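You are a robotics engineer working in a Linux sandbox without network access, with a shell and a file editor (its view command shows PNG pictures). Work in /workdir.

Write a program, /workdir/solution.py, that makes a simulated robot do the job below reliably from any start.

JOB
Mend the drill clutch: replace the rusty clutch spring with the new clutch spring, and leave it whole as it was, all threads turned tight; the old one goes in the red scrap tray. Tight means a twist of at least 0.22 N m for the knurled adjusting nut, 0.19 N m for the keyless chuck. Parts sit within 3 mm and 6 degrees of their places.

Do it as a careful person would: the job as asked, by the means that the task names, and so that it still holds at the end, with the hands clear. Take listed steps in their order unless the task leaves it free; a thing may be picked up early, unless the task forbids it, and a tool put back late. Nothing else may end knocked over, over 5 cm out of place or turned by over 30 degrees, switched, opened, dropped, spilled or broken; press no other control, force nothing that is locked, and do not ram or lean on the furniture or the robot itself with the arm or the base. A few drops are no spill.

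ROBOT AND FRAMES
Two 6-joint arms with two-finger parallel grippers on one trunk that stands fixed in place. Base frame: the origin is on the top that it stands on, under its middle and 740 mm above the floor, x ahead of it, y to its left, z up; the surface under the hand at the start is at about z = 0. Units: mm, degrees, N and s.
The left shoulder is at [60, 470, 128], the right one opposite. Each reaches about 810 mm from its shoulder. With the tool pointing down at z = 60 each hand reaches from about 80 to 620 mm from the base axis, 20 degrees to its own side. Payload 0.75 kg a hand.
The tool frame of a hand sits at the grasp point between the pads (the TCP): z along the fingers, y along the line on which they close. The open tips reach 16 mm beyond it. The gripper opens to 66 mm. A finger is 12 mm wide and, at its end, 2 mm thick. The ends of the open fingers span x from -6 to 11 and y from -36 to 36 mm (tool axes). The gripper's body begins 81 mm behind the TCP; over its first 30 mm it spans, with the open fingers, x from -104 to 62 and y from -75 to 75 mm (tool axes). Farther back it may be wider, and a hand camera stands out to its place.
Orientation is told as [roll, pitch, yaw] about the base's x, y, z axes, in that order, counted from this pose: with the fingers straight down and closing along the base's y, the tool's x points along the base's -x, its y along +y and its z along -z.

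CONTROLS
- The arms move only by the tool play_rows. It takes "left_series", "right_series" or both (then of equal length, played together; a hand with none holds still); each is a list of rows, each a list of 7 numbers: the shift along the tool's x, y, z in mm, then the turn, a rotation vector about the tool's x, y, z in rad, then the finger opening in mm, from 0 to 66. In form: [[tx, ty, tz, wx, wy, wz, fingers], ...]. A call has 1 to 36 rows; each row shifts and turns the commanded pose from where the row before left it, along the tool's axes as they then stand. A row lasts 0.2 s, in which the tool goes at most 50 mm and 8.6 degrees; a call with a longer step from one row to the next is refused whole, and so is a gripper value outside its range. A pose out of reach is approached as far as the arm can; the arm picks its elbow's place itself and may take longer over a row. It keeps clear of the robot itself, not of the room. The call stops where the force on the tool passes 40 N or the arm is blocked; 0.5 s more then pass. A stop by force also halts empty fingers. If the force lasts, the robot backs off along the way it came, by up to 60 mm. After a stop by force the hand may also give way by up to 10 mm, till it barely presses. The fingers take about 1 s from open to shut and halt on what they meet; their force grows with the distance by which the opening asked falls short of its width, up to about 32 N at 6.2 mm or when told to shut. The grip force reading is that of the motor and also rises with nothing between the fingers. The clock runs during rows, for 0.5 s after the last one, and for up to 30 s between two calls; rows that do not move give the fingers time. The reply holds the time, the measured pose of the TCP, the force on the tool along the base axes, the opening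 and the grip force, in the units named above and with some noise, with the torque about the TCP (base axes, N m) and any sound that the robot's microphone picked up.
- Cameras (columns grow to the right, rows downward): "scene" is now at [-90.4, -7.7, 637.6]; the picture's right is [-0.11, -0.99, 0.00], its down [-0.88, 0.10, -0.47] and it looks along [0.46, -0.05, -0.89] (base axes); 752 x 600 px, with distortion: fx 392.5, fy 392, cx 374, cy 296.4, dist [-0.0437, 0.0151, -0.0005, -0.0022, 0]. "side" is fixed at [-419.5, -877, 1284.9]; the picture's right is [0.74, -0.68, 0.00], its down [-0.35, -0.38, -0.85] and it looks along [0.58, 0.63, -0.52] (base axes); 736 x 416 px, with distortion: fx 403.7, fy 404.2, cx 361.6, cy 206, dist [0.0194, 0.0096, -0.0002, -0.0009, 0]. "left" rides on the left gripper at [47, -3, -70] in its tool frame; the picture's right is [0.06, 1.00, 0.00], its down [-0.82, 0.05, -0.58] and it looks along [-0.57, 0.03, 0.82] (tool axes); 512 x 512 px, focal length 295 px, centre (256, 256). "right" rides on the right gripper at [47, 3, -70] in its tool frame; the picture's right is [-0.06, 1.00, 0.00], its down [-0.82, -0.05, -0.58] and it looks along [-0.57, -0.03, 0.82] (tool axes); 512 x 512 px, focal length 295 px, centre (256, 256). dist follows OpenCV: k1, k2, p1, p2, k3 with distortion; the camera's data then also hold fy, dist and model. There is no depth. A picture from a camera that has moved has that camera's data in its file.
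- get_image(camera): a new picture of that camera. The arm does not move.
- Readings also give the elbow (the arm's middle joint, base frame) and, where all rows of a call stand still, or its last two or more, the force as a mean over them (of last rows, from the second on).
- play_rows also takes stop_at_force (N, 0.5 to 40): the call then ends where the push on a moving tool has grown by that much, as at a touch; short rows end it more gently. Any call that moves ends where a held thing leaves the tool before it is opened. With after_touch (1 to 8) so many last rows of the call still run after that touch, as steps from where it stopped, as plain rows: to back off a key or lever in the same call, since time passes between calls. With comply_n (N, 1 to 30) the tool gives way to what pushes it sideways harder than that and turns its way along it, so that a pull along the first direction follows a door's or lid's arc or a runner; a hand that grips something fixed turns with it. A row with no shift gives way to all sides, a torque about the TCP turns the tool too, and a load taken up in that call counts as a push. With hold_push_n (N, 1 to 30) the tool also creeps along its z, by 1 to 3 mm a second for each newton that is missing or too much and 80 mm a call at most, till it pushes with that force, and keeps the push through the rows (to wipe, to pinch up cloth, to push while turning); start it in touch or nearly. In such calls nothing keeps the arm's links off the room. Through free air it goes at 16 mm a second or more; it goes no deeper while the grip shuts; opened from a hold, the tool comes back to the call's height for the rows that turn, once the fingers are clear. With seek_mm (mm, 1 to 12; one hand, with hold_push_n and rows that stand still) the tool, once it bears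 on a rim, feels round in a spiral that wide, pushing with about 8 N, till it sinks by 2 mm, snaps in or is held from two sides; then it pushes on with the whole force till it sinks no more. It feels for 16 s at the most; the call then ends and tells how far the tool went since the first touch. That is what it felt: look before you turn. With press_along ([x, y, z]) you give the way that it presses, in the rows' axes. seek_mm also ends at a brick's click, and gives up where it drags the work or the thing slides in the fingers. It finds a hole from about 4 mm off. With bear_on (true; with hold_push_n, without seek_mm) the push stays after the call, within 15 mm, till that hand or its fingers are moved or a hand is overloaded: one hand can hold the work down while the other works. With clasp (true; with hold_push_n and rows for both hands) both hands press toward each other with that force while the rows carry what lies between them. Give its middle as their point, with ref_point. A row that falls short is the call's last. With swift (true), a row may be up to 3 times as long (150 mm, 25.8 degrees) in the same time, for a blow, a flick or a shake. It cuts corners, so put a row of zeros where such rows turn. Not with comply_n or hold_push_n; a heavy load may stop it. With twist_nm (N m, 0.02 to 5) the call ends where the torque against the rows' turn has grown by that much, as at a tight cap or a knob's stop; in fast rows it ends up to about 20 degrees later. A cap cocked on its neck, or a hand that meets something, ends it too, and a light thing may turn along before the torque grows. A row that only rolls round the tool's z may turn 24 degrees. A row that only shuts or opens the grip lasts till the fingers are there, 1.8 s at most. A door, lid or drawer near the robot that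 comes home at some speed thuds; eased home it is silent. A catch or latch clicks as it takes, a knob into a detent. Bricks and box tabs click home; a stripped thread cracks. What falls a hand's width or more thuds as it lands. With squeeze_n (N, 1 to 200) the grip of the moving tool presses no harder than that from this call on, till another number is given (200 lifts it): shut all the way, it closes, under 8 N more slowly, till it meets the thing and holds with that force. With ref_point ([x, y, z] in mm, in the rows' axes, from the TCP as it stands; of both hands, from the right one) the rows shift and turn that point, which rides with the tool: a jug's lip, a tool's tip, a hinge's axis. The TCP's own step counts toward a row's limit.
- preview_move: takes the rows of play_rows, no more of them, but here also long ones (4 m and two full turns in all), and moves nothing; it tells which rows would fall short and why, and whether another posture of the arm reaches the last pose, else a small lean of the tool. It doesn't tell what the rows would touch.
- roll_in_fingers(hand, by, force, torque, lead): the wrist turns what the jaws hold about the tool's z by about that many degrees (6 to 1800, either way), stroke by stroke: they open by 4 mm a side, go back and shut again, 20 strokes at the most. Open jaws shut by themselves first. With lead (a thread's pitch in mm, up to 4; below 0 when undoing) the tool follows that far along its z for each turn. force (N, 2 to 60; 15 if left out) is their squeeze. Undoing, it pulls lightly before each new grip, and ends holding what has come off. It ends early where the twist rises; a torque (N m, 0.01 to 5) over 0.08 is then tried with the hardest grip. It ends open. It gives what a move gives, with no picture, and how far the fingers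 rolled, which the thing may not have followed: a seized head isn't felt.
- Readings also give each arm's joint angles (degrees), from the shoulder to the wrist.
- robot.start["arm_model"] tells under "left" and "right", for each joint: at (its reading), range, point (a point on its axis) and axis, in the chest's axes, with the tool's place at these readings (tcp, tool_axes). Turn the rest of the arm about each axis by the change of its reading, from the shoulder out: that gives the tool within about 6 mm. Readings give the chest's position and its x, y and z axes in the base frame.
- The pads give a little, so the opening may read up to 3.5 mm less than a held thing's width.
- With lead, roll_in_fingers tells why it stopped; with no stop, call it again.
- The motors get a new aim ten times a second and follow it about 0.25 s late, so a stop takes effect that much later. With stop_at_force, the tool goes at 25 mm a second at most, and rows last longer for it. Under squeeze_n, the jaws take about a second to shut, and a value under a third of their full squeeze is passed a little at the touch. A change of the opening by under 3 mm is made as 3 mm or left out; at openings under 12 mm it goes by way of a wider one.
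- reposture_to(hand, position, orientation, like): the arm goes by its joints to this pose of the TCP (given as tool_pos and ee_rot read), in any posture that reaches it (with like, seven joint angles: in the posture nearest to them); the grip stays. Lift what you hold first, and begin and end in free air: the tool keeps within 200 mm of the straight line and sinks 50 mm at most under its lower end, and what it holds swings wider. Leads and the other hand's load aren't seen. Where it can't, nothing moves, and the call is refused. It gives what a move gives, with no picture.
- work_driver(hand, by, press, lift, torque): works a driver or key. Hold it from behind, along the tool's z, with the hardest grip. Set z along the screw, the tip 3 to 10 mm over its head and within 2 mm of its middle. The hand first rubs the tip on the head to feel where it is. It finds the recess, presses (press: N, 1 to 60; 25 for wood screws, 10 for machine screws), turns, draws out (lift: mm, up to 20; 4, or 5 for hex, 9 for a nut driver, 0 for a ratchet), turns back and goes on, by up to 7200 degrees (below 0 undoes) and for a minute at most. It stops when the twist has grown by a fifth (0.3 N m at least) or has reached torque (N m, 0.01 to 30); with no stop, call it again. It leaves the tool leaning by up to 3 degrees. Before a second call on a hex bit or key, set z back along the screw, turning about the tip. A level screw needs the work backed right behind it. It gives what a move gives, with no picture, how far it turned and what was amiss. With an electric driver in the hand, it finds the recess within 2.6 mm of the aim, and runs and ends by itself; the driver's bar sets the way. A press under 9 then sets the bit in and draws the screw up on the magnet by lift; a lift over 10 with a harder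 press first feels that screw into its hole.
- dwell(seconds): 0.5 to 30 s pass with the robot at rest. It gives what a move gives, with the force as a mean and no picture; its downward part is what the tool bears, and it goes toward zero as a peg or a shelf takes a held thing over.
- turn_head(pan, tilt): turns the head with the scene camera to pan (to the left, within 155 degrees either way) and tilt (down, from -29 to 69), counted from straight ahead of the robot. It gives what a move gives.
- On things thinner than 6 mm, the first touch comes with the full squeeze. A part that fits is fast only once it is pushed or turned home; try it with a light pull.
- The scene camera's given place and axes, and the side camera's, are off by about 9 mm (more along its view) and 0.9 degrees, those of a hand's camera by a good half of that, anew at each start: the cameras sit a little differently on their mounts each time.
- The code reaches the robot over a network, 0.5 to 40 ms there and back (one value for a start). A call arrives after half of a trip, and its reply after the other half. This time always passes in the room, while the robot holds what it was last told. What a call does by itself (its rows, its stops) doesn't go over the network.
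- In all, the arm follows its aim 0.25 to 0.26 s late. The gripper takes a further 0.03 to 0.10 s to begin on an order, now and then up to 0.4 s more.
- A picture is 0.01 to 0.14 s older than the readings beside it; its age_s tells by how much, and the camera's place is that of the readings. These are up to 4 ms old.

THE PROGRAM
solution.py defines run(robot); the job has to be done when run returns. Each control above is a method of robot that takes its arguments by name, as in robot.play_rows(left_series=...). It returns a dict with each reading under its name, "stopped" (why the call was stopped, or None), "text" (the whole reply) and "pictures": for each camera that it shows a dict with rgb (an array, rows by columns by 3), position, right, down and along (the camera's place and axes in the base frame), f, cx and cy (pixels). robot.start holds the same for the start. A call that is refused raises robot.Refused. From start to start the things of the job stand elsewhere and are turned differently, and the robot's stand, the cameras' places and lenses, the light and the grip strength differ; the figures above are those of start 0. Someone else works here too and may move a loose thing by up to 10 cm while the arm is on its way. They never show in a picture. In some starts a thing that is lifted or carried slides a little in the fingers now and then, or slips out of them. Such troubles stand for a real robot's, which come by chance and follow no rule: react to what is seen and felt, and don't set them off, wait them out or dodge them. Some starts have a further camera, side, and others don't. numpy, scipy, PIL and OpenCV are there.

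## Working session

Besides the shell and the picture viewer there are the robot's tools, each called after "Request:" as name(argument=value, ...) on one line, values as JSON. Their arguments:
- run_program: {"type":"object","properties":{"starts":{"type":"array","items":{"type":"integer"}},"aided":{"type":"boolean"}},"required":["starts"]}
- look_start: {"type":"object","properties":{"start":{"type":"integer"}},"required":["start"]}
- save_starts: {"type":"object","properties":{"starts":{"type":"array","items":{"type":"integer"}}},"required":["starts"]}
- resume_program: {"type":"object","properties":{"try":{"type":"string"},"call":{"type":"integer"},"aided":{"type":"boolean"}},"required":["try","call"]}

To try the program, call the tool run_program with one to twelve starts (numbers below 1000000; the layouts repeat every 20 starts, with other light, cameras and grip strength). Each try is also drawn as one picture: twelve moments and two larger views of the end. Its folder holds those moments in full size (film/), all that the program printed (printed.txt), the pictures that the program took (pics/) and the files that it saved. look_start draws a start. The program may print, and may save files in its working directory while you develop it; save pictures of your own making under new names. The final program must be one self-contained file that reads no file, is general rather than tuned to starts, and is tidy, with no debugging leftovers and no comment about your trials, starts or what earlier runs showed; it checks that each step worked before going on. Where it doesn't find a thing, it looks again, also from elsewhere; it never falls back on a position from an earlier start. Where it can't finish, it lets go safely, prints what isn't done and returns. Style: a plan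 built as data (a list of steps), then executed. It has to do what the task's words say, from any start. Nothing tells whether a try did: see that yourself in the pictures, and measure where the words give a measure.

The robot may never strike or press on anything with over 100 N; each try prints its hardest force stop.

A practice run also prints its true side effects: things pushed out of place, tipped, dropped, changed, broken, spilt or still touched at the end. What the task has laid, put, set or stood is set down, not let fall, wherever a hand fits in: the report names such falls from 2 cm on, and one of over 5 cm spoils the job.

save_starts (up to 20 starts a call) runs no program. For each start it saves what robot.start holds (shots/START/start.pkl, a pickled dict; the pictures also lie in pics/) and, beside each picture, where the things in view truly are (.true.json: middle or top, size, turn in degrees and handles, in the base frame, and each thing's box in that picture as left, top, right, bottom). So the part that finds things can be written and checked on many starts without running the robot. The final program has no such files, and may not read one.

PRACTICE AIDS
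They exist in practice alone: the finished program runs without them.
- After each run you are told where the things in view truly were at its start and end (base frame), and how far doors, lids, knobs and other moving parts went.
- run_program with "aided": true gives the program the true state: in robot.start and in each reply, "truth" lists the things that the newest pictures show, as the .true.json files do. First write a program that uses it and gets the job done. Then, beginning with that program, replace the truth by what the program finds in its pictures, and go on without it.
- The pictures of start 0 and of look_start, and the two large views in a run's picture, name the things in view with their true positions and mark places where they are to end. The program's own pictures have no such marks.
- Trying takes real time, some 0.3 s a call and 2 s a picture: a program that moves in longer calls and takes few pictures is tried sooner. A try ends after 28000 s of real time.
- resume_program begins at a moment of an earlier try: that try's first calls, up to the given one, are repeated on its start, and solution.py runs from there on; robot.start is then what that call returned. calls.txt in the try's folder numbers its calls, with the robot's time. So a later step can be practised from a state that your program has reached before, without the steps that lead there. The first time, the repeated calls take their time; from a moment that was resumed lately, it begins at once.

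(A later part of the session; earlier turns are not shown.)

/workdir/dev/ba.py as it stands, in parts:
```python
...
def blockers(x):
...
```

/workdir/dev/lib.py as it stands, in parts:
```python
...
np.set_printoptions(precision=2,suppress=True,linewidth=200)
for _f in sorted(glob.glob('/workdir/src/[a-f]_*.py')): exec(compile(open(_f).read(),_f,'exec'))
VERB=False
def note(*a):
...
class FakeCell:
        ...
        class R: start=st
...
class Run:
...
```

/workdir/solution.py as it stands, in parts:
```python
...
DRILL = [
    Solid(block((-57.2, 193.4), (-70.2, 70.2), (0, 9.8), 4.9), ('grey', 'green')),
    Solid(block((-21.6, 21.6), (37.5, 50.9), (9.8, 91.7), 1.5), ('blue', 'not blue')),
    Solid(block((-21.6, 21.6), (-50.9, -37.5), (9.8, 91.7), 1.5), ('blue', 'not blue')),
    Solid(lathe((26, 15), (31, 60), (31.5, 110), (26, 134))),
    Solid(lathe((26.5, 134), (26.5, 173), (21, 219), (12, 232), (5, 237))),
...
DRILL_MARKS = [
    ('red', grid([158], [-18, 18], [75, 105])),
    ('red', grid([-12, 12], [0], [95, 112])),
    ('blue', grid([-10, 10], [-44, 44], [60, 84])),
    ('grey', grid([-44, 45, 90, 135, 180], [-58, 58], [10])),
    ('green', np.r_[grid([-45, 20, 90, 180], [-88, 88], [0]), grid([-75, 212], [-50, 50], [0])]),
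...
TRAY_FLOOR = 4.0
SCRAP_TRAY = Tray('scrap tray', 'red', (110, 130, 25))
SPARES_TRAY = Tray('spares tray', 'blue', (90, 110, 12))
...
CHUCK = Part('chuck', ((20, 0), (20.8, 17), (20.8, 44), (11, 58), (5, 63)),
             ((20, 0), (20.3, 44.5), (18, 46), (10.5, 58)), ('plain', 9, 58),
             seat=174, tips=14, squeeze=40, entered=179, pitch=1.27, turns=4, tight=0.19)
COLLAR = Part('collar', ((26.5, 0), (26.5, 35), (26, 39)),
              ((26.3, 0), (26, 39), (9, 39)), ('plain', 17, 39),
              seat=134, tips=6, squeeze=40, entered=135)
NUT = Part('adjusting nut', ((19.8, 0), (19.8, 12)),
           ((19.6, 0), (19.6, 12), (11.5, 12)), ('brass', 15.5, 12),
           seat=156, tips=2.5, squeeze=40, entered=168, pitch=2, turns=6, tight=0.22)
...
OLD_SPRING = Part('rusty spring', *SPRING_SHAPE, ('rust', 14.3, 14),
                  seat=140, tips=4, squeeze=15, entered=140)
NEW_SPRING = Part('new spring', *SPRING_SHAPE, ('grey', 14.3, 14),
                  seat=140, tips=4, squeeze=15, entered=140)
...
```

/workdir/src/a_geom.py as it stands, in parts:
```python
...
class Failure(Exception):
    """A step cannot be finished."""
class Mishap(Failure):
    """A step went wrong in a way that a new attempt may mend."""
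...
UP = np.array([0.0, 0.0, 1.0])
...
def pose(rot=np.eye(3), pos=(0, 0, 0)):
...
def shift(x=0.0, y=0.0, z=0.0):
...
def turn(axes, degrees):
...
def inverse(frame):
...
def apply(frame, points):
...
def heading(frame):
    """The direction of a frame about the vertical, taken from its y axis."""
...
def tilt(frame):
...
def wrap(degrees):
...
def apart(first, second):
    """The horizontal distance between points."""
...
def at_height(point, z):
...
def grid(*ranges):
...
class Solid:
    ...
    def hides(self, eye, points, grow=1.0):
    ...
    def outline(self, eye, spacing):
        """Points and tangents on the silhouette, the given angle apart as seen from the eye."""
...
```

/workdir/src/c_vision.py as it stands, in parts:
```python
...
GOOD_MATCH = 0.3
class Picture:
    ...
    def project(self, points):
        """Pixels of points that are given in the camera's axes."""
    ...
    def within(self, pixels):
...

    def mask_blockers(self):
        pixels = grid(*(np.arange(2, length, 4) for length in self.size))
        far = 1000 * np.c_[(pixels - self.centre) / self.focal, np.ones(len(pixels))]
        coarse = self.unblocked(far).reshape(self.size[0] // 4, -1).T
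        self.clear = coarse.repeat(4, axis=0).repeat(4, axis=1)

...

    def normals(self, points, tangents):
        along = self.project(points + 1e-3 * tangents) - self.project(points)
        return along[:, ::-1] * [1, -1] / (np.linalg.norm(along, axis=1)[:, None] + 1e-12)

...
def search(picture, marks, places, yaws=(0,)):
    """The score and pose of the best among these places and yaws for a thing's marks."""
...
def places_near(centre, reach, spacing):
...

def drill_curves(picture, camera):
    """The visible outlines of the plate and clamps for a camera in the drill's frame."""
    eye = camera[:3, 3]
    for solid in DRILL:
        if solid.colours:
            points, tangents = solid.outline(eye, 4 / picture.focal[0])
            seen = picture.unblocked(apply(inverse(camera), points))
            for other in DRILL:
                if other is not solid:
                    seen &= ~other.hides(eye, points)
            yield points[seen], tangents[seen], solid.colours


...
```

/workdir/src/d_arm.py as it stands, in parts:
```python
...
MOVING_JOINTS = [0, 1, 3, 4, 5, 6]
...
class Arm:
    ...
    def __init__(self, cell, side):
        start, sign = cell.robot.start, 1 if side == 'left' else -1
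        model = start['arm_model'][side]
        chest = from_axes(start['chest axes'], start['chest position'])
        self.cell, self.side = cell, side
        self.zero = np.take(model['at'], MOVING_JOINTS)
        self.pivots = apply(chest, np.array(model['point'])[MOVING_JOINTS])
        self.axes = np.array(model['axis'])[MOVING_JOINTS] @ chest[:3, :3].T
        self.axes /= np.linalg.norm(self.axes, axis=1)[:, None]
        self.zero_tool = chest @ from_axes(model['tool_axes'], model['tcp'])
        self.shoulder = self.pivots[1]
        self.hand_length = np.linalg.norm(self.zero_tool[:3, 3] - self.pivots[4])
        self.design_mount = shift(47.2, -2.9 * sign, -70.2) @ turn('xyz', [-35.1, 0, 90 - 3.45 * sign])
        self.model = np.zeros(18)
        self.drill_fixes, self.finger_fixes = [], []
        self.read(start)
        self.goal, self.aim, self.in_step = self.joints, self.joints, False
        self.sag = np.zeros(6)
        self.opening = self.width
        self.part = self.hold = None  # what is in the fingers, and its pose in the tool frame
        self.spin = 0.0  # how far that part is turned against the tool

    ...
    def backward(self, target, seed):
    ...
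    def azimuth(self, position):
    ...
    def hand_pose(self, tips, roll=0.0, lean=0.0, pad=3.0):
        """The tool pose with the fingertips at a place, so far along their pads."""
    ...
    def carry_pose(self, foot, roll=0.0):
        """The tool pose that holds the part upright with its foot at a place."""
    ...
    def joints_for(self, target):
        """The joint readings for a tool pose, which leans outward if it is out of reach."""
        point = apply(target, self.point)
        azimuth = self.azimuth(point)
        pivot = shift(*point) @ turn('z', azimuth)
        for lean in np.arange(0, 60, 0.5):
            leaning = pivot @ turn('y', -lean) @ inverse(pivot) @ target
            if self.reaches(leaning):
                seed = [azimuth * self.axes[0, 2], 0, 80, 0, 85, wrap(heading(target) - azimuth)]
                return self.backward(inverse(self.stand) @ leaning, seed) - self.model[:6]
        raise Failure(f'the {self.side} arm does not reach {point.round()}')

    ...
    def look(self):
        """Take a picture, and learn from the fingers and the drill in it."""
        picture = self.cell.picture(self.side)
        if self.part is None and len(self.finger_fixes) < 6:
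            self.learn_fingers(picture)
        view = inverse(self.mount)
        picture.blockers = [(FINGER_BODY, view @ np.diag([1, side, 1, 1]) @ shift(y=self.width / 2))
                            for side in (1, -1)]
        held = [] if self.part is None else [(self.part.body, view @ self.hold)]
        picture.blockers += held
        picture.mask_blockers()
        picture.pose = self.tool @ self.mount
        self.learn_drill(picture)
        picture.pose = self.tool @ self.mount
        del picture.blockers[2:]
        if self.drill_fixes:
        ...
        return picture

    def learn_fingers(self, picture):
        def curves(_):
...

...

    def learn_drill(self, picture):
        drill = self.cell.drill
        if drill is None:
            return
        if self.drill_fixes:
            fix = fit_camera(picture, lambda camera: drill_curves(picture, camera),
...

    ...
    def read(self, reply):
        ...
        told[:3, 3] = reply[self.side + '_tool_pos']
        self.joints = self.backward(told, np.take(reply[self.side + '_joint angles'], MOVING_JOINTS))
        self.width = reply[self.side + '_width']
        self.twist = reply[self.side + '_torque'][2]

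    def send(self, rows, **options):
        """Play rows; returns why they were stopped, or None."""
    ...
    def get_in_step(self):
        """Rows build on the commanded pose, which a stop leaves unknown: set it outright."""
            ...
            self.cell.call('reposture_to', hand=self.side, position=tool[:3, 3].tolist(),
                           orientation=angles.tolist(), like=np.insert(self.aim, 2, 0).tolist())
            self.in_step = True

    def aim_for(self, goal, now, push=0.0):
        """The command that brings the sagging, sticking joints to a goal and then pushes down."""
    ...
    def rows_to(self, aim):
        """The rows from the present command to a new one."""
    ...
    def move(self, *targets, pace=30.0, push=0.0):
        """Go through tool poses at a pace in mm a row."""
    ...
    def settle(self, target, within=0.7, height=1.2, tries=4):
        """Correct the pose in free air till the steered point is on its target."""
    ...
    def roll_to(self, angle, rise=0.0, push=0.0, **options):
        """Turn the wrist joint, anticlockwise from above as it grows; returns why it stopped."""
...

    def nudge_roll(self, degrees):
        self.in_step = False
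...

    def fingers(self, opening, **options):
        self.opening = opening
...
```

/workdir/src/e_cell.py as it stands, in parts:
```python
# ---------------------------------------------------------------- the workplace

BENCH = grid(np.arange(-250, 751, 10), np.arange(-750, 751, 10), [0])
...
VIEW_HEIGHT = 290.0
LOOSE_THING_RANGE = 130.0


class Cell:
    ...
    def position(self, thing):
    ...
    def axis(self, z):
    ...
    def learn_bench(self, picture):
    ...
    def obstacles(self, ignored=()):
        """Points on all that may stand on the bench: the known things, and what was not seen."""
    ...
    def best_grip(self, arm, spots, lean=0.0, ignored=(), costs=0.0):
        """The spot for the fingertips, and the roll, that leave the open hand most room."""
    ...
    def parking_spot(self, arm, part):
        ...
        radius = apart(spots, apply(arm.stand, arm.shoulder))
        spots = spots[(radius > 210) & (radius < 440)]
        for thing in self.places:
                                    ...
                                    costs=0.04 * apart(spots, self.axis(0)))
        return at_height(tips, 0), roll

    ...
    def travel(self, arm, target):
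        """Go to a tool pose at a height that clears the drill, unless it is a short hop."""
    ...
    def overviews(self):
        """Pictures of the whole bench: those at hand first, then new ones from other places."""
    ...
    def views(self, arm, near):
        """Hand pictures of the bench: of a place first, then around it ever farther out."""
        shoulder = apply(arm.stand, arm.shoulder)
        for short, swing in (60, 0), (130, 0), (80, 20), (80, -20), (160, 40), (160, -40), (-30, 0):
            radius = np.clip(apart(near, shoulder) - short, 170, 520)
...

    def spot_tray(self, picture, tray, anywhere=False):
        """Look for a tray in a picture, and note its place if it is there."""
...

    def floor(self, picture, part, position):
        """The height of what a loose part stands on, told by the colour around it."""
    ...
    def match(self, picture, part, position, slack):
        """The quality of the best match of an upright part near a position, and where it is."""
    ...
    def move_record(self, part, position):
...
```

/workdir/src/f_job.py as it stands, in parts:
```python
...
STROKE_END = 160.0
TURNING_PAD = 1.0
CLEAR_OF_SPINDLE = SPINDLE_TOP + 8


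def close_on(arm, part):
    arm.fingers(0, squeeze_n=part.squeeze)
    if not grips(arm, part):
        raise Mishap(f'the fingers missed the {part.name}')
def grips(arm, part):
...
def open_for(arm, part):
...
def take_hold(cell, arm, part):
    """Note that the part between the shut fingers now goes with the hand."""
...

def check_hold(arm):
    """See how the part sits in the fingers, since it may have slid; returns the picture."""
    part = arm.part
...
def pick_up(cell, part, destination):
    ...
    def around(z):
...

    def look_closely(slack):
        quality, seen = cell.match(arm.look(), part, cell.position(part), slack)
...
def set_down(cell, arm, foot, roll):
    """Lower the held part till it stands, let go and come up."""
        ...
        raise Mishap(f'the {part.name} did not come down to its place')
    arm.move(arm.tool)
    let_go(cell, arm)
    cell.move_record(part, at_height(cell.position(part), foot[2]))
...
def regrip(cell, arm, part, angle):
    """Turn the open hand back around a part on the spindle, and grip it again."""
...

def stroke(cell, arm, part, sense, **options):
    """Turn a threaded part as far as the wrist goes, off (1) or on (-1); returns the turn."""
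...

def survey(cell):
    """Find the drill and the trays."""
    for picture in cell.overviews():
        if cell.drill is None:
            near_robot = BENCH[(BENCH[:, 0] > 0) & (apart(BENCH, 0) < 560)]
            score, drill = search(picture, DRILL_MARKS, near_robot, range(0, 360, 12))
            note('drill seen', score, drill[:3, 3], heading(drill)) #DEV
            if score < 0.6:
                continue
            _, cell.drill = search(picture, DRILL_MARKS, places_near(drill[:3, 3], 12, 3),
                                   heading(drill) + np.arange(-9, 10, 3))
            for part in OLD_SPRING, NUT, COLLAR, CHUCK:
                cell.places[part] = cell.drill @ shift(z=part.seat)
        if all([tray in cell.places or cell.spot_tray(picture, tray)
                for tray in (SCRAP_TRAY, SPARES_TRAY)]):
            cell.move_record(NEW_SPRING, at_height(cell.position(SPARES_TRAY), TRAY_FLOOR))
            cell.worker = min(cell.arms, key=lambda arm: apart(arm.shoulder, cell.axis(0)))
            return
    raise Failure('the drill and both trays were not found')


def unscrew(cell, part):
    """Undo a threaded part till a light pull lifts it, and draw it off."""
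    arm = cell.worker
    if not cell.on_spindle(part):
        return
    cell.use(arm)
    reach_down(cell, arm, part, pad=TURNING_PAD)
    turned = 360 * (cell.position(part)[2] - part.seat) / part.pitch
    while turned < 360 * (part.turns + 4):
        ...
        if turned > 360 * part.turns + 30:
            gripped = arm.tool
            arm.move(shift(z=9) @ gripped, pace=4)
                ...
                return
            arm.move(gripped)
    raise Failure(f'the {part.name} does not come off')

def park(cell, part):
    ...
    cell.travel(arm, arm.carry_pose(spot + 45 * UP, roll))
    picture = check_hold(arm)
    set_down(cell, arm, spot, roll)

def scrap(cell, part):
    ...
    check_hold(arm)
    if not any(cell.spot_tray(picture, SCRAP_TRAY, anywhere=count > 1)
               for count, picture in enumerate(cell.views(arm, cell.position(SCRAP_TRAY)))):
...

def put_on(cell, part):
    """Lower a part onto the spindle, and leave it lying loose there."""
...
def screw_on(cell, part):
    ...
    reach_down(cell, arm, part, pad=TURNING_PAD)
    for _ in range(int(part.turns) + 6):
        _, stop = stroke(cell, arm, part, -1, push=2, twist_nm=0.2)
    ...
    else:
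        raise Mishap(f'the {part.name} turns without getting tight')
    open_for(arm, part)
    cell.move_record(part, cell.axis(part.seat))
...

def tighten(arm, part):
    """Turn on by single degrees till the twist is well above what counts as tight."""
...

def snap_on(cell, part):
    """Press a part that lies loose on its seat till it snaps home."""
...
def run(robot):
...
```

View /workdir/pics/a.png

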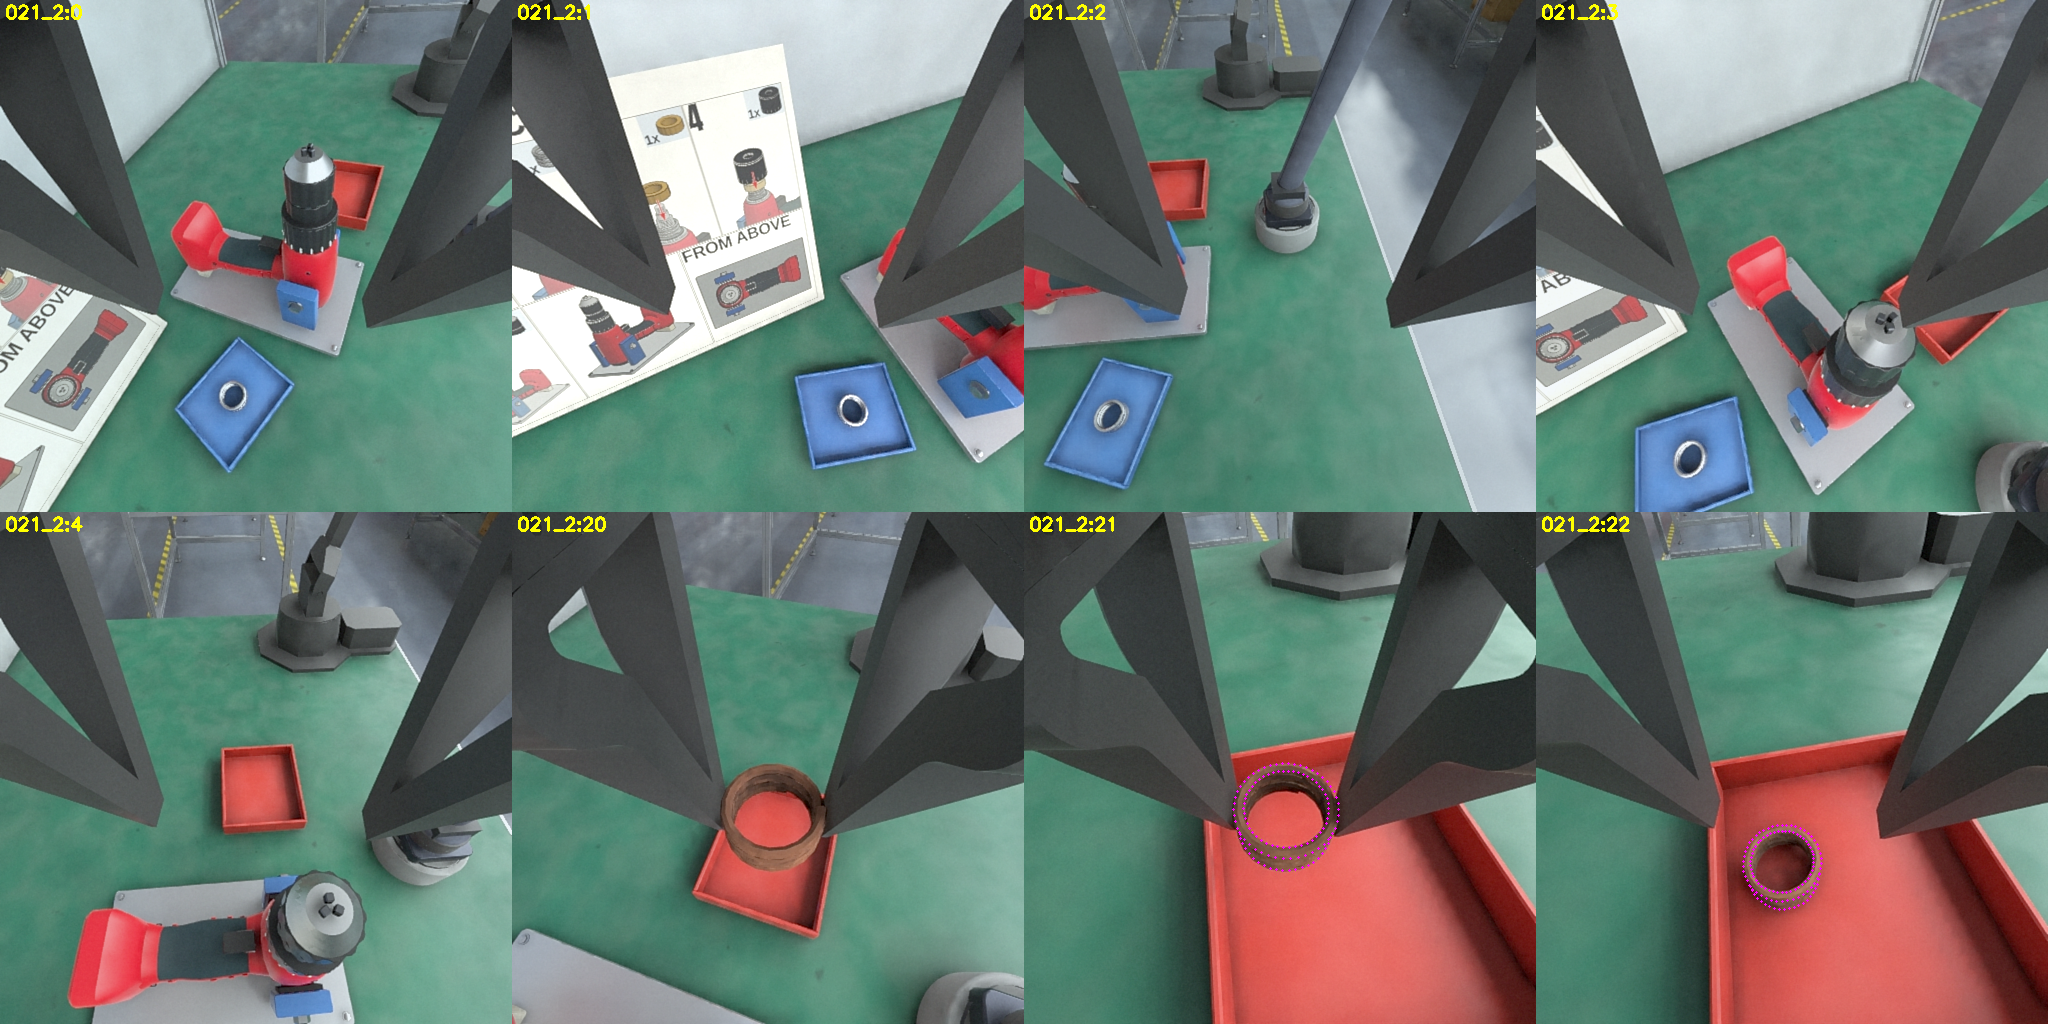

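```bash
cd /workdir; cat > dev/ed.py <<'E'
def sub(f,a,b):
    f='/workdir/src/'+f; s=open(f).read(); assert s.count(a)==1,(f,a,s.count(a)); open(f,'w').write(s.replace(a,b))
def span(f,a,b,new):
    f='/workdir/src/'+f; s=open(f).read(); assert s.count(a)==1,(f,a,s.count(a)); i=s.index(a); j=s.index(b,i+1) if b else len(s); open(f,'w').write(s[:i]+new+s[j:])
A,B,C,D,E,F='a_geom.py b_models.py c_vision.py d_arm.py e_cell.py f_job.py'.split()
E
cd dev; python3 - <<'EOF'
from ed import *
span(D,"        self.zero = np.take","        self.zero_tool",'''        self.pivots = apply(chest, np.array(model['point'])[MOVING_JOINTS])
        axes = np.array(model['axis'])[MOVING_JOINTS] @ chest[:3, :3].T
        self.signs = np.r_[np.sign(axes[0, 2]), 1, 1, 1, 1, np.sign(axes[5, 2])]
        self.axes = axes * (self.signs / np.linalg.norm(axes, axis=1))[:, None]
        self.zero = self.signs * np.take(model['at'], MOVING_JOINTS)
''')
sub(D,"azimuth * self.axes[0, 2], 0, 80","azimuth, 0, 80")
sub(D,"""        self.joints = self.backward(told, np.take(reply[self.side + '_joint angles'], MOVING_JOINTS))
""","""        angles = np.take(reply[self.side + '_joint angles'], MOVING_JOINTS)
        self.joints = self.backward(told, self.signs * angles)
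""")
sub(D,"""orientation=angles.tolist(), like=np.insert(self.aim, 2, 0).tolist())""","""orientation=angles.tolist(),
                           like=np.insert(self.signs * self.aim, 2, 0).tolist())""")
span(D,"    def nudge_roll","    def fingers(",'''    def relax(self):
        """Stop pressing on anything, without moving."""
        self.get_in_step()
        self.goal = self.joints
        self.send(self.rows_to(self.aim_for(self.goal, self.goal)))

''')
span(D,"        held = [] if","    def learn_fingers",'''        if self.part is not None:
            picture.blockers.append((self.part.body, view @ self.hold))
        picture.pose = self.tool @ self.mount
        picture.mask(picture.blockers)
        if self.cell.drill is not None:
            self.learn_drill(picture, self.cell.drill)
        picture.pose = self.tool @ self.mount
        del picture.blockers[2:]
        if self.drill_fixes:
            picture.mask([(solid, inverse(picture.pose) @ self.cell.drill) for solid in DRILL])
            self.cell.learn_bench(picture)
        return picture

''')
sub(D,'''    def learn_drill(self, picture):
        drill = self.cell.drill
        if drill is None:
            return
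''','''    def learn_drill(self, picture, drill):
''')
span(C,"    def mask_blockers","    def normals",'''    def mask(self, blockers):
        """Rule out the pixels that these solids cover."""
        pixels = grid(*(np.arange(2, length, 4) for length in self.size))
        far = 1000 * np.c_[(pixels - self.centre) / self.focal, np.ones(len(pixels))]
        coarse = self.unblocked(far, blockers).reshape(self.size[0] // 4, -1).T
        self.clear &= coarse.repeat(4, axis=0).repeat(4, axis=1)

    def unblocked(self, points, blockers=None):
        free = self.within(self.project(points))
        for solid, frame in blockers or self.blockers:
            back = np.linalg.inv(frame)
            free &= ~solid.hides(back[:3, 3], apply(back, points), 1.5)
        return free

''')
sub(C,'''def drill_curves(''','''def fit_tray(picture, tray, place):
    """Refine a tray's place by the colours on both sides of its outline; returns score and pose."""
    def attempt(turned, reach, margin):
        eye = apply(inverse(turned), picture.pose[:3, 3])
        points, runs = tray.body.outline(eye, 12 / np.linalg.norm(eye))
        out = np.cross(runs, points - eye)
        out *= margin * np.sign((out * points).sum(1))[:, None] / np.linalg.norm(out, axis=1)[:, None]
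        marks = [(tray.colour, points - out), ('not ' + tray.colour, points + out)]
        return search(picture, marks, places_near(turned[:3, 3], reach, margin), [heading(turned)])

    for reach, margin, swings in (42, 6, range(0, 180, 10)), (6, 3, range(-6, 7, 2)):
        score, place = max((attempt(place @ turn('z', swing), reach, margin) for swing in swings),
                           key=lambda result: result[0])
    return score, place


def drill_curves(''')
span(E,"    def spot_tray","    def floor",'''    def spot_tray(self, picture, tray, reach=LOOSE_THING_RANGE):
        """Look for a tray near its last place, and note where it is if it is seen."""
        places = places_near(self.position(tray), reach, 10)
        score, place = fit_tray(picture, tray, search(picture, tray.marks, places, TRAY_YAWS)[1])
        note('tray', tray.name, round(score, 2), place[:2, 3], wrap(heading(place))) #DEV
        if score > 0.8:
            self.places[tray] = place
        return score > 0.8

''')
sub(E,"LOOSE_THING_RANGE = 130.0\n","LOOSE_THING_RANGE = 130.0\nTRAY_YAWS = range(0, 180, 15)\n")
span(E,"        spots = spots[(radius > 210)","        return at_height(tips, 0)",'''        spots = spots[(radius > 195) & (radius < 450)]
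        for thing in self.places:
            spots = spots[apart(spots, self.position(thing)) > (110 if isinstance(thing, Tray) else 75)]
        if not len(spots):
            raise Failure(f'no room was seen for the {part.name}')
        room = np.minimum(self.obstacles().query(spots)[0], 90)
        tips, roll = self.best_grip(arm, spots + part.tips * UP,
                                    costs=0.03 * apart(spots, self.axis(0)) - 0.15 * room)
''')
span(E,"        for short, swing in (60, 0)","    def spot_tray",'''        first = (60, 0) if arm.part is None else (-25, 0)
        for short, swing in first, (130, 0), (60, 20), (60, -20), (160, 40), (160, -40), (-60, 0):
            radius = np.clip(apart(near, shoulder) - short, 170, 540)
            tips = shoulder + apply(turn('z', arm.azimuth(near) + swing), [radius, 0, 0])
            tips[2] = self.top + 20 if (short, swing) == first else VIEW_HEIGHT
            self.travel(arm, arm.hand_pose(tips))
            yield arm.look()

''')
span(F,"def survey","def unscrew",'''def survey(cell):
    """Find the drill and the trays."""
    for picture in cell.overviews():
        if cell.drill is None:
            near_robot = BENCH[(BENCH[:, 0] > 0) & (apart(BENCH, 0) < 560)]
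            score, drill = search(picture, DRILL_MARKS, near_robot, range(0, 360, 12))
            note('drill seen', score, drill[:3, 3], heading(drill)) #DEV
            if score > 0.6:
                _, cell.drill = search(picture, DRILL_MARKS, places_near(drill[:3, 3], 12, 3),
                                       heading(drill) + np.arange(-9, 10, 3))
        for tray in SCRAP_TRAY, SPARES_TRAY:
            score, place = search(picture, tray.marks, BENCH, TRAY_YAWS)
            note('tray seen', tray.name, score, place[:2, 3]) #DEV
            if score > 0.86:
                cell.places.setdefault(tray, place)
        if cell.drill is not None and len(cell.places) == 2:
            break
    else:
        raise Failure('the drill and both trays were not found')
    for part in OLD_SPRING, NUT, COLLAR, CHUCK:
        cell.places[part] = cell.drill @ shift(z=part.seat)
    cell.move_record(NEW_SPRING, at_height(cell.position(SPARES_TRAY), TRAY_FLOOR))
    cell.worker = min(cell.arms, key=lambda arm: apart(arm.shoulder, cell.axis(0)))


''')
span(F,"    def look_closely","    close_on(arm, part)\n    take_hold(cell, arm, part)\n    arm.move(shift",'''    def has_moved(slack):
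        quality, seen = cell.match(arm.look(), part, cell.position(part), slack)
        if quality < GOOD_MATCH:
            raise Mishap(f'the {part.name} is no longer where it was')
        moved = apart(seen, cell.position(part)) > 2.5
        cell.move_record(part, seen)
        return moved

    cell.travel(arm, around(part.height + 25))
    has_moved((14, 14, 0, 0))
    open_for(arm, part)
    for _ in range(3):
        arm.settle(around(part.height + 10), 1.5, 5)
        if not has_moved((10, 10, 0, 0)):
            break
    arm.move(around(part.tips + 2), pace=10)
    has_moved((6, 6, 2, 0))
    arm.settle(around(part.tips), 1.0)
''')
s=open('/workdir/src/'+F).read().replace("arm.move(arm.tool)\n","arm.relax()\n").replace("    arm.move(gripped)\n","    arm.relax()\n"); open('/workdir/src/'+F,'w').write(s)
span(F,"def stroke(","# ------------",'''def turns_from_seat(cell, part):
    return (cell.position(part)[2] - part.seat) / part.pitch


def turn_part(cell, arm, part, degrees, **options):
    """Turn a gripped part off (above 0) or on, following its thread; returns why it stopped."""
    begin, foot = arm.joints[5], cell.position(part)[2]

    def foot_after(angle):
        return np.clip(foot + part.pitch * angle / 360, part.seat, part.entered)

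    stop = arm.roll_to(arm.goal[5] + degrees, foot_after(degrees) - foot, **options)
    cell.move_record(part, cell.axis(foot_after(arm.joints[5] - begin)))
    if not grips(arm, part):
        raise Mishap(f'the fingers slid off the {part.name}')
    return stop


def tighten(cell, arm, part):
    """Turn on in small steps till the twist is well above tight, or the wrist is at its end."""
    firm = 0
    while arm.goal[5] > -STROKE_END - 6 and firm < 4:
        if turn_part(cell, arm, part, -5 if arm.twist < 0.2 else -1.5, push=2):
            return False
        firm += arm.twist > part.tight + WRIST_FRICTION
        if arm.twist > part.tight + 2 * WRIST_FRICTION:
            return True
    return firm >= 4


''')
sub(F,"TURNING_PAD = 1.0\n","TURNING_PAD = 1.0\nWRIST_FRICTION = 0.12  # N m that a twist reading may owe to the wrist itself\n")
span(F,"    turned = 360 * (cell.position","            gripped = arm.tool",'''    for _ in range(int(part.turns) + 5):
        regrip(cell, arm, part, -STROKE_END)
        if turn_part(cell, arm, part, STROKE_END - arm.goal[5]):
            raise Mishap(f'the {part.name} does not turn')
        if turns_from_seat(cell, part) > part.turns - 0.1:
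''')
span(F,"    for _ in range(int(part.turns) + 6):","    else:\n        raise Mishap(f'the {part.name} turns without",'''    for _ in range(int(part.turns) + 5):
        regrip(cell, arm, part, STROKE_END)
        free_run = min(arm.goal[5] + STROKE_END, 360 * turns_from_seat(cell, part) - 45)
        if free_run > 10 and turn_part(cell, arm, part, -free_run, push=2, twist_nm=0.35):
            cell.move_record(part, cell.axis(part.seat))
        elif turns_from_seat(cell, part) < 0.2 and tighten(cell, arm, part):
            break
''')
span(F,"def tighten(arm, part)","def snap_on","")
span(F,"    if not any(cell.spot_tray(picture, SCRAP_TRAY, anywhere","def put_on",'''    if not any(cell.spot_tray(picture, SCRAP_TRAY, LOOSE_THING_RANGE * (1 + count // 2))
               for count, picture in enumerate(cell.views(arm, cell.position(SCRAP_TRAY)))):
        raise Failure('the scrap tray was not found')
    middle = at_height(cell.position(SCRAP_TRAY), TRAY_FLOOR)
    _, roll = cell.best_grip(arm, [middle + part.tips * UP], tilt(arm.hold), (SCRAP_TRAY,))
    for height in 70, 35:
        cell.travel(arm, arm.carry_pose(middle + height * UP, roll))
        score, place = fit_tray(check_hold(arm), SCRAP_TRAY, cell.places[SCRAP_TRAY])
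        note('tray close', score, place[:2, 3], wrap(heading(place))) #DEV
        if score < 0.65 or apart(place[:3, 3], middle) > 15:
            raise Mishap('the scrap tray is no longer where it was')
        middle = at_height(place[:3, 3], TRAY_FLOOR)
    set_down(cell, arm, middle, roll)


''')
sub(F,"    picture = check_hold(arm)\n    set_down","    check_hold(arm)\n    set_down")
EOF
cat > replay.py <<'E'
from lib import *
import lib
class Replay:
    class Refused(Exception): pass
    def __init__(s,R,upto): s.R=R; s.start=R.start; s.i=0; s.upto=upto
    def __getattr__(s,name):
        def f(**k):
            if s.i>=s.upto: raise SystemExit
            n,kk,o=s.R.log[s.i]; s.i+=1
            if n!=name: print('diverged',s.i,n,name); raise SystemExit
            if 'pictures' in o: o=dict(o,pictures={c:dict(d,rgb=cv2.imdecode(d['rgb'],1)) for c,d in o['pictures'].items()})
            return o
        return f
if __name__=='__main__':
    lib.VERB=True
    run(Replay(Run(sys.argv[1]),int(sys.argv[2])))
E
python3 replay.py 021_start2 23 | grep -v move | cut -c1-150; python3 build.py
```

```text
    ===== find the drill and the trays
    drill seen 0.8642999555501673 [170. 110.   0.] 0.0
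    tray seen scrap tray 1.0 [196.67 -86.67]
    tray seen spares tray 1.0 [230. 280.]
    ===== unscrew the chuck
    finger fix 85
    drill 108 112
    finger fix 33
    drill 89 89
    finger fix 45
    drill 69 69
    finger fix 77
    drill 130 134
    tray scrap tray 0.75 [189.67 -89.67] 179.0
    tray spares tray 0.96 [203.  271.5] 166.0
    finger fix 79
    drill 67 86
    tray scrap tray 0.98 [191.67 -86.67] 2.0
    tray spares tray 0.49 [ 43.46 101.82] 132.0
    fingers 61.6 61.9 [201.7   92.51 290.97]
    finger fix 95
    drill 122 123
    finger fix 85
    drill 136 136
    match chuck 0.47 [170. 113. 174.] [169.21 114.27 173.12]
    fingers 61.6 61.9 [170.66 112.45 187.2 ]
    roll left -160.0 -159.5 [171.21 111.86 187.28] [ 0.03 -0.3   0.25  0.23  0.08 -0.46] w 61.9 T 0.03 None
    fingers 0 41.1 [168.55 114.47 187.77]
    roll left 160.0 159.4 [169.87 114.9  189.06] [-0.05 -0.01  0.01  0.11 -0.25  0.6 ] w 41.1 T 0.0 None
1513 lines
```

```bash
cd /workdir; ls; wc -l src/* dev/*; cat src/a_geom.py src/b_models.py
```

```text
dev
pics
runs
shots
solution.py
src
start0
    162 src/a_geom.py
     95 src/b_models.py
    254 src/c_vision.py
    329 src/d_arm.py
    221 src/e_cell.py
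    402 src/f_job.py
     29 dev/P.pkl
     37 dev/P2.pkl
     14 dev/an1.py
      6 dev/an10.py
     26 dev/an11.py
     20 dev/an12.py
     10 dev/an13.py
     11 dev/an14.py
     19 dev/an2.py
     24 dev/an3.py
     11 dev/an4.py
     12 dev/an5.py
     18 dev/an6.py
     60 dev/an7.py
     10 dev/an8.py
     22 dev/an9.py
     84 dev/ba.py
     42 dev/base0.py
     74 dev/base1.py
      7 dev/build.py
     17 dev/cache.py
     19 dev/cal0.pkl
     11 dev/data.py
      5 dev/ed.py
     47 dev/fb.py
      7 dev/finger.pkl
   8846 dev/fits.pkl
   8261 dev/fits2.pkl
     50 dev/harness.py
     31 dev/kin.py
     30 dev/lay.py
     40 dev/lib.py
      8 dev/ls0.py
     17 dev/mont.py
      3 dev/n.sh
     13 dev/pick.py
     16 dev/replay.py
     17 dev/side.py
     14 dev/t1.py
     27 dev/t2.py
      9 dev/v.py
    109 dev/vis0.py
    136 dev/vis1.py
     26 dev/vis2.py
  19758 total
"""Replace the clutch spring of a drill that stands clamped with its chuck upward.

The drill's plate and clamps are the landmark: every hand picture that shows them refines a
model of that arm and its camera. Lengths are in mm, joint angles in degrees, and poses are
4 x 4 matrices in the base frame.
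"""
from dataclasses import dataclass
from itertools import product

import cv2
import numpy as np
from scipy.spatial import ConvexHull, cKDTree
from scipy.spatial.transform import Rotation


class Failure(Exception):
    """A step cannot be finished."""


class Mishap(Failure):
    """A step went wrong in a way that a new attempt may mend."""


# ---------------------------------------------------------------- geometry

UP = np.array([0.0, 0.0, 1.0])
FINGERS_DOWN = np.diag([-1.0, 1.0, -1.0])


def pose(rot=np.eye(3), pos=(0, 0, 0)):
    out = np.eye(4)
    out[:3, :3], out[:3, 3] = rot, pos
    return out


def shift(x=0.0, y=0.0, z=0.0):
    return pose(pos=(x, y, z))


def turn(axes, degrees):
    return pose(Rotation.from_euler(axes, degrees, degrees=True).as_matrix())


def from_axes(axes, pos):
    return pose(Rotation.from_matrix(np.transpose(axes)).as_matrix(), pos)


def inverse(frame):
    return pose(frame[:3, :3].T, -frame[:3, :3].T @ frame[:3, 3])


def apply(frame, points):
    return np.asarray(points, float) @ frame[:3, :3].T + frame[:3, 3]


def motion(step):
    """The pose for a shift followed by a rotation vector."""
    return pose(Rotation.from_rotvec(step[3:]).as_matrix(), step[:3])


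def step_between(first, second):
    change = inverse(first) @ second
    return np.r_[change[:3, 3], Rotation.from_matrix(change[:3, :3]).as_rotvec()]


def adjoint(frame):
    rot = frame[:3, :3]
    return np.block([[rot, np.cross(frame[:3, 3], rot.T).T], [np.zeros((3, 3)), rot]])


def bearing(vector):
    return np.degrees(np.arctan2(vector[1], vector[0]))


def heading(frame):
    """The direction of a frame about the vertical, taken from its y axis."""
    return bearing(frame[:3, 1]) - 90


def tilt(frame):
    return np.degrees(np.arccos(min(1.0, abs(frame[2, 2]))))


def wrap(degrees):
    return (degrees + 180) % 360 - 180


def apart(first, second):
    """The horizontal distance between points."""
    return np.linalg.norm((first - second)[..., :2], axis=-1)


def at_height(point, z):
    return np.r_[point[:2], z]


def ramp(value, zero, one):
    return np.clip((value - zero) / (one - zero), 0, 1)


def grid(*ranges):
    return np.array(list(product(*ranges)), float)


def circle(radius, z, count=36):
    angle = np.arange(count) * 2 * np.pi / count
    return np.c_[radius * np.cos(angle), radius * np.sin(angle), np.full(count, z)]


def lathe(*profile):
    return np.vstack([circle(radius, z) for radius, z in profile])


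def block(xs, ys, zs, corner=0.0):
    """The vertices of a box with rounded upright edges and a chamfered top."""
    angles = np.radians(np.add.outer([0, 90, 180, 270], [0, 30, 60, 90])).ravel()
    rays = np.c_[np.cos(angles), np.sin(angles)]
    (x0, x1), (y0, y1) = np.add(xs, [corner, -corner]), np.add(ys, [corner, -corner])
    centres = np.repeat([[x1, y1], [x0, y1], [x0, y0], [x1, y0]], 4, axis=0)
    levels = (zs[0], corner), (zs[1] - 1, corner), (zs[1], corner - 1)
    return np.vstack([np.c_[centres + radius * rays, np.full(16, z)] for z, radius in levels])


class Solid:
    """A convex body, with the colours on both sides of its outline if that is to be traced."""

    def __init__(self, vertices, colours=None):
        self.vertices, self.colours = np.asarray(vertices, float), colours
        self.faces = np.unique(ConvexHull(self.vertices).equations.round(4), axis=0)

    def hides(self, eye, points, grow=1.0):
        gap = self.faces[:, :3] @ eye + self.faces[:, 3] - grow
        rate = (points - eye) @ self.faces[:, :3].T
        crossing = -gap / np.where(np.abs(rate) < 1e-9, 1e-9, rate)
        enters = np.where(rate < 0, crossing, 0).max(1)
        leaves = np.where(rate < 0, np.inf, crossing).min(1)
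        return (enters < leaves) & (enters < 0.985)

    def covers(self, points, grow):
        """Whether points lie under the body or near that, as seen from above."""
        sides = ConvexHull(self.vertices[:, :2]).equations
        return (points[:, :2] @ sides[:, :2].T + sides[:, 2]).max(1) < grow

    def outline(self, eye, spacing):
        """Points and tangents on the silhouette, the given angle apart as seen from the eye."""
        rays = self.vertices - eye
        rays /= np.linalg.norm(rays, axis=1)[:, None]
        ahead = rays.mean(0) / np.linalg.norm(rays.mean(0))
        across = np.cross(ahead, np.eye(3)[np.abs(ahead).argmin()])
        flat = np.c_[rays @ across, rays @ np.cross(ahead, across)]
        flat /= np.maximum(rays @ ahead, 0.02)[:, None]
        first = cv2.convexHull((1000 * flat).astype(np.float32), returnPoints=False).ravel()
        second = np.roll(first, -1)
        lengths = np.linalg.norm(rays[first] - rays[second], axis=1)
        starts = np.r_[0, np.cumsum(lengths)]
        along = np.arange(spacing / 2, starts[-1], spacing)
        side = np.searchsorted(starts, along) - 1
        tangents = self.vertices[second[side]] - self.vertices[first[side]]
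        share = (along - starts[side]) / lengths[side]
        return self.vertices[first[side]] + tangents * share[:, None], tangents


# ---------------------------------------------------------------- what the things look like

# The drill's own frame has its origin on the bench under the spindle, and x along the handle.
DRILL = [
    Solid(block((-57.2, 193.4), (-70.2, 70.2), (0, 9.8), 4.9), ('grey', 'green')),
    Solid(block((-21.6, 21.6), (37.5, 50.9), (9.8, 91.7), 1.5), ('blue', 'not blue')),
    Solid(block((-21.6, 21.6), (-50.9, -37.5), (9.8, 91.7), 1.5), ('blue', 'not blue')),
    Solid(lathe((26, 15), (31, 60), (31.5, 110), (26, 134))),
    Solid(lathe((26.5, 134), (26.5, 173), (21, 219), (12, 232), (5, 237))),
    Solid(block((20, 146), (-19, 19), (40, 92), 3)),
    Solid(block((30, 58), (-8, 8), (90, 112), 3)),
    Solid(block((141, 176), (-34, 34), (10, 122), 8)),
]
SPINDLE_TOP = 183.0
EDGE_BIAS = {'grey': 0.5, 'blue': 0.3, 'plain': 0.0}

# Marks are groups of points and the colour that a picture should show there.
DRILL_MARKS = [
    ('red', grid([158], [-18, 18], [75, 105])),
    ('red', grid([-12, 12], [0], [95, 112])),
    ('blue', grid([-10, 10], [-44, 44], [60, 84])),
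    ('grey', grid([-44, 45, 90, 135, 180], [-58, 58], [10])),
    ('green', np.r_[grid([-45, 20, 90, 180], [-88, 88], [0]), grid([-75, 212], [-50, 50], [0])]),
    ('plain', grid([0], [0], [155, 175, 200, 222])),
]


@dataclass(eq=False)
class Tray:
    name: str
    colour: str
    size: tuple

    def __post_init__(self):
        x, y, z = np.divide(self.size, [2, 2, 1])
        level = (z + TRAY_FLOOR) / 2
        self.body = Solid(block((-x, x), (-y, y), (0, z), 2))
        self.marks = [
            (self.colour, grid([10 - x, 0, x - 10], [10 - y, 0, y - 10], [level])),
            ('not ' + self.colour, np.r_[grid([-x - 15, x + 15], [10 - y, 0, y - 10], [level]),
                                         grid([10 - x, 0, x - 10], [-y - 15, y + 15], [level])]),
            ('green', grid([-x - 18, x + 18], [-y - 18, y + 18], [0])),
        ]


TRAY_FLOOR = 4.0
SCRAP_TRAY = Tray('scrap tray', 'red', (110, 130, 25))
SPARES_TRAY = Tray('spares tray', 'blue', (90, 110, 12))

# One finger's silhouette in the tool frame, with y counted from its pad.
FINGER = np.array([[-19.75, 5.1, -35], [-1.14, -0.09, 16], [9.16, 0.11, 16], [14.6, 16, -15]])
FINGER_BODY = Solid([*FINGER[1:3], [-33, 8.7, -70], [23, 41, -64], [-36, 70, -70], [23, 70, -70]])
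OPEN_HAND = np.r_[grid([-104, -50, 10, 70], [-75, -25, 25, 75], [-70, -120]),
                  grid([-25, 20], [-62, 62], [-35]), grid([-10, 14], [-48, 48], [-10]),
                  grid([-30, 4, 34], [-36, 0, 36], [16])]


@dataclass(eq=False)
class Part:
    """A round part, described upright with its foot at the origin."""
    name: str
    profile: tuple      # (radius, z) of its outside
    rims: tuple         # (radius, z) of the circles that show as edges
    face: tuple         # colour, radius and z of a band on its top
    seat: float         # z of its foot when the drill is whole
    tips: float         # z of the fingertips on it in a grip
    squeeze: float
    entered: float = 0  # z of its foot when it lies loose on the spindle
    pitch: float = 0
    turns: float = 0
    tight: float = 0

    def __post_init__(self):
        self.body = Solid(lathe(*self.profile))
        self.radius, self.height = np.max(self.profile, axis=0)
        self.marks = [(self.face[0], circle(*self.face[1:], 16)),
                      ('coloured', circle(self.radius + 4 + self.height / 6, self.height / 2, 16))]


CHUCK = Part('chuck', ((20, 0), (20.8, 17), (20.8, 44), (11, 58), (5, 63)),
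             ((20, 0), (20.3, 44.5), (18, 46), (10.5, 58)), ('plain', 9, 58),
             seat=174, tips=14, squeeze=40, entered=179, pitch=1.27, turns=4, tight=0.19)
COLLAR = Part('collar', ((26.5, 0), (26.5, 35), (26, 39)),
              ((26.3, 0), (26, 39), (9, 39)), ('plain', 17, 39),
              seat=134, tips=6, squeeze=40, entered=135)
NUT = Part('adjusting nut', ((19.8, 0), (19.8, 12)),
           ((19.6, 0), (19.6, 12), (11.5, 12)), ('brass', 15.5, 12),
           seat=156, tips=2.5, squeeze=40, entered=168, pitch=2, turns=6, tight=0.22)
SPRING_SHAPE = ((16, 0), (16, 15)), ((15.5, 1), (15.8, 14), (12.8, 14))
OLD_SPRING = Part('rusty spring', *SPRING_SHAPE, ('rust', 14.3, 14),
                  seat=140, tips=4, squeeze=15, entered=140)
NEW_SPRING = Part('new spring', *SPRING_SHAPE, ('grey', 14.3, 14),
                  seat=140, tips=4, squeeze=15, entered=140)
```

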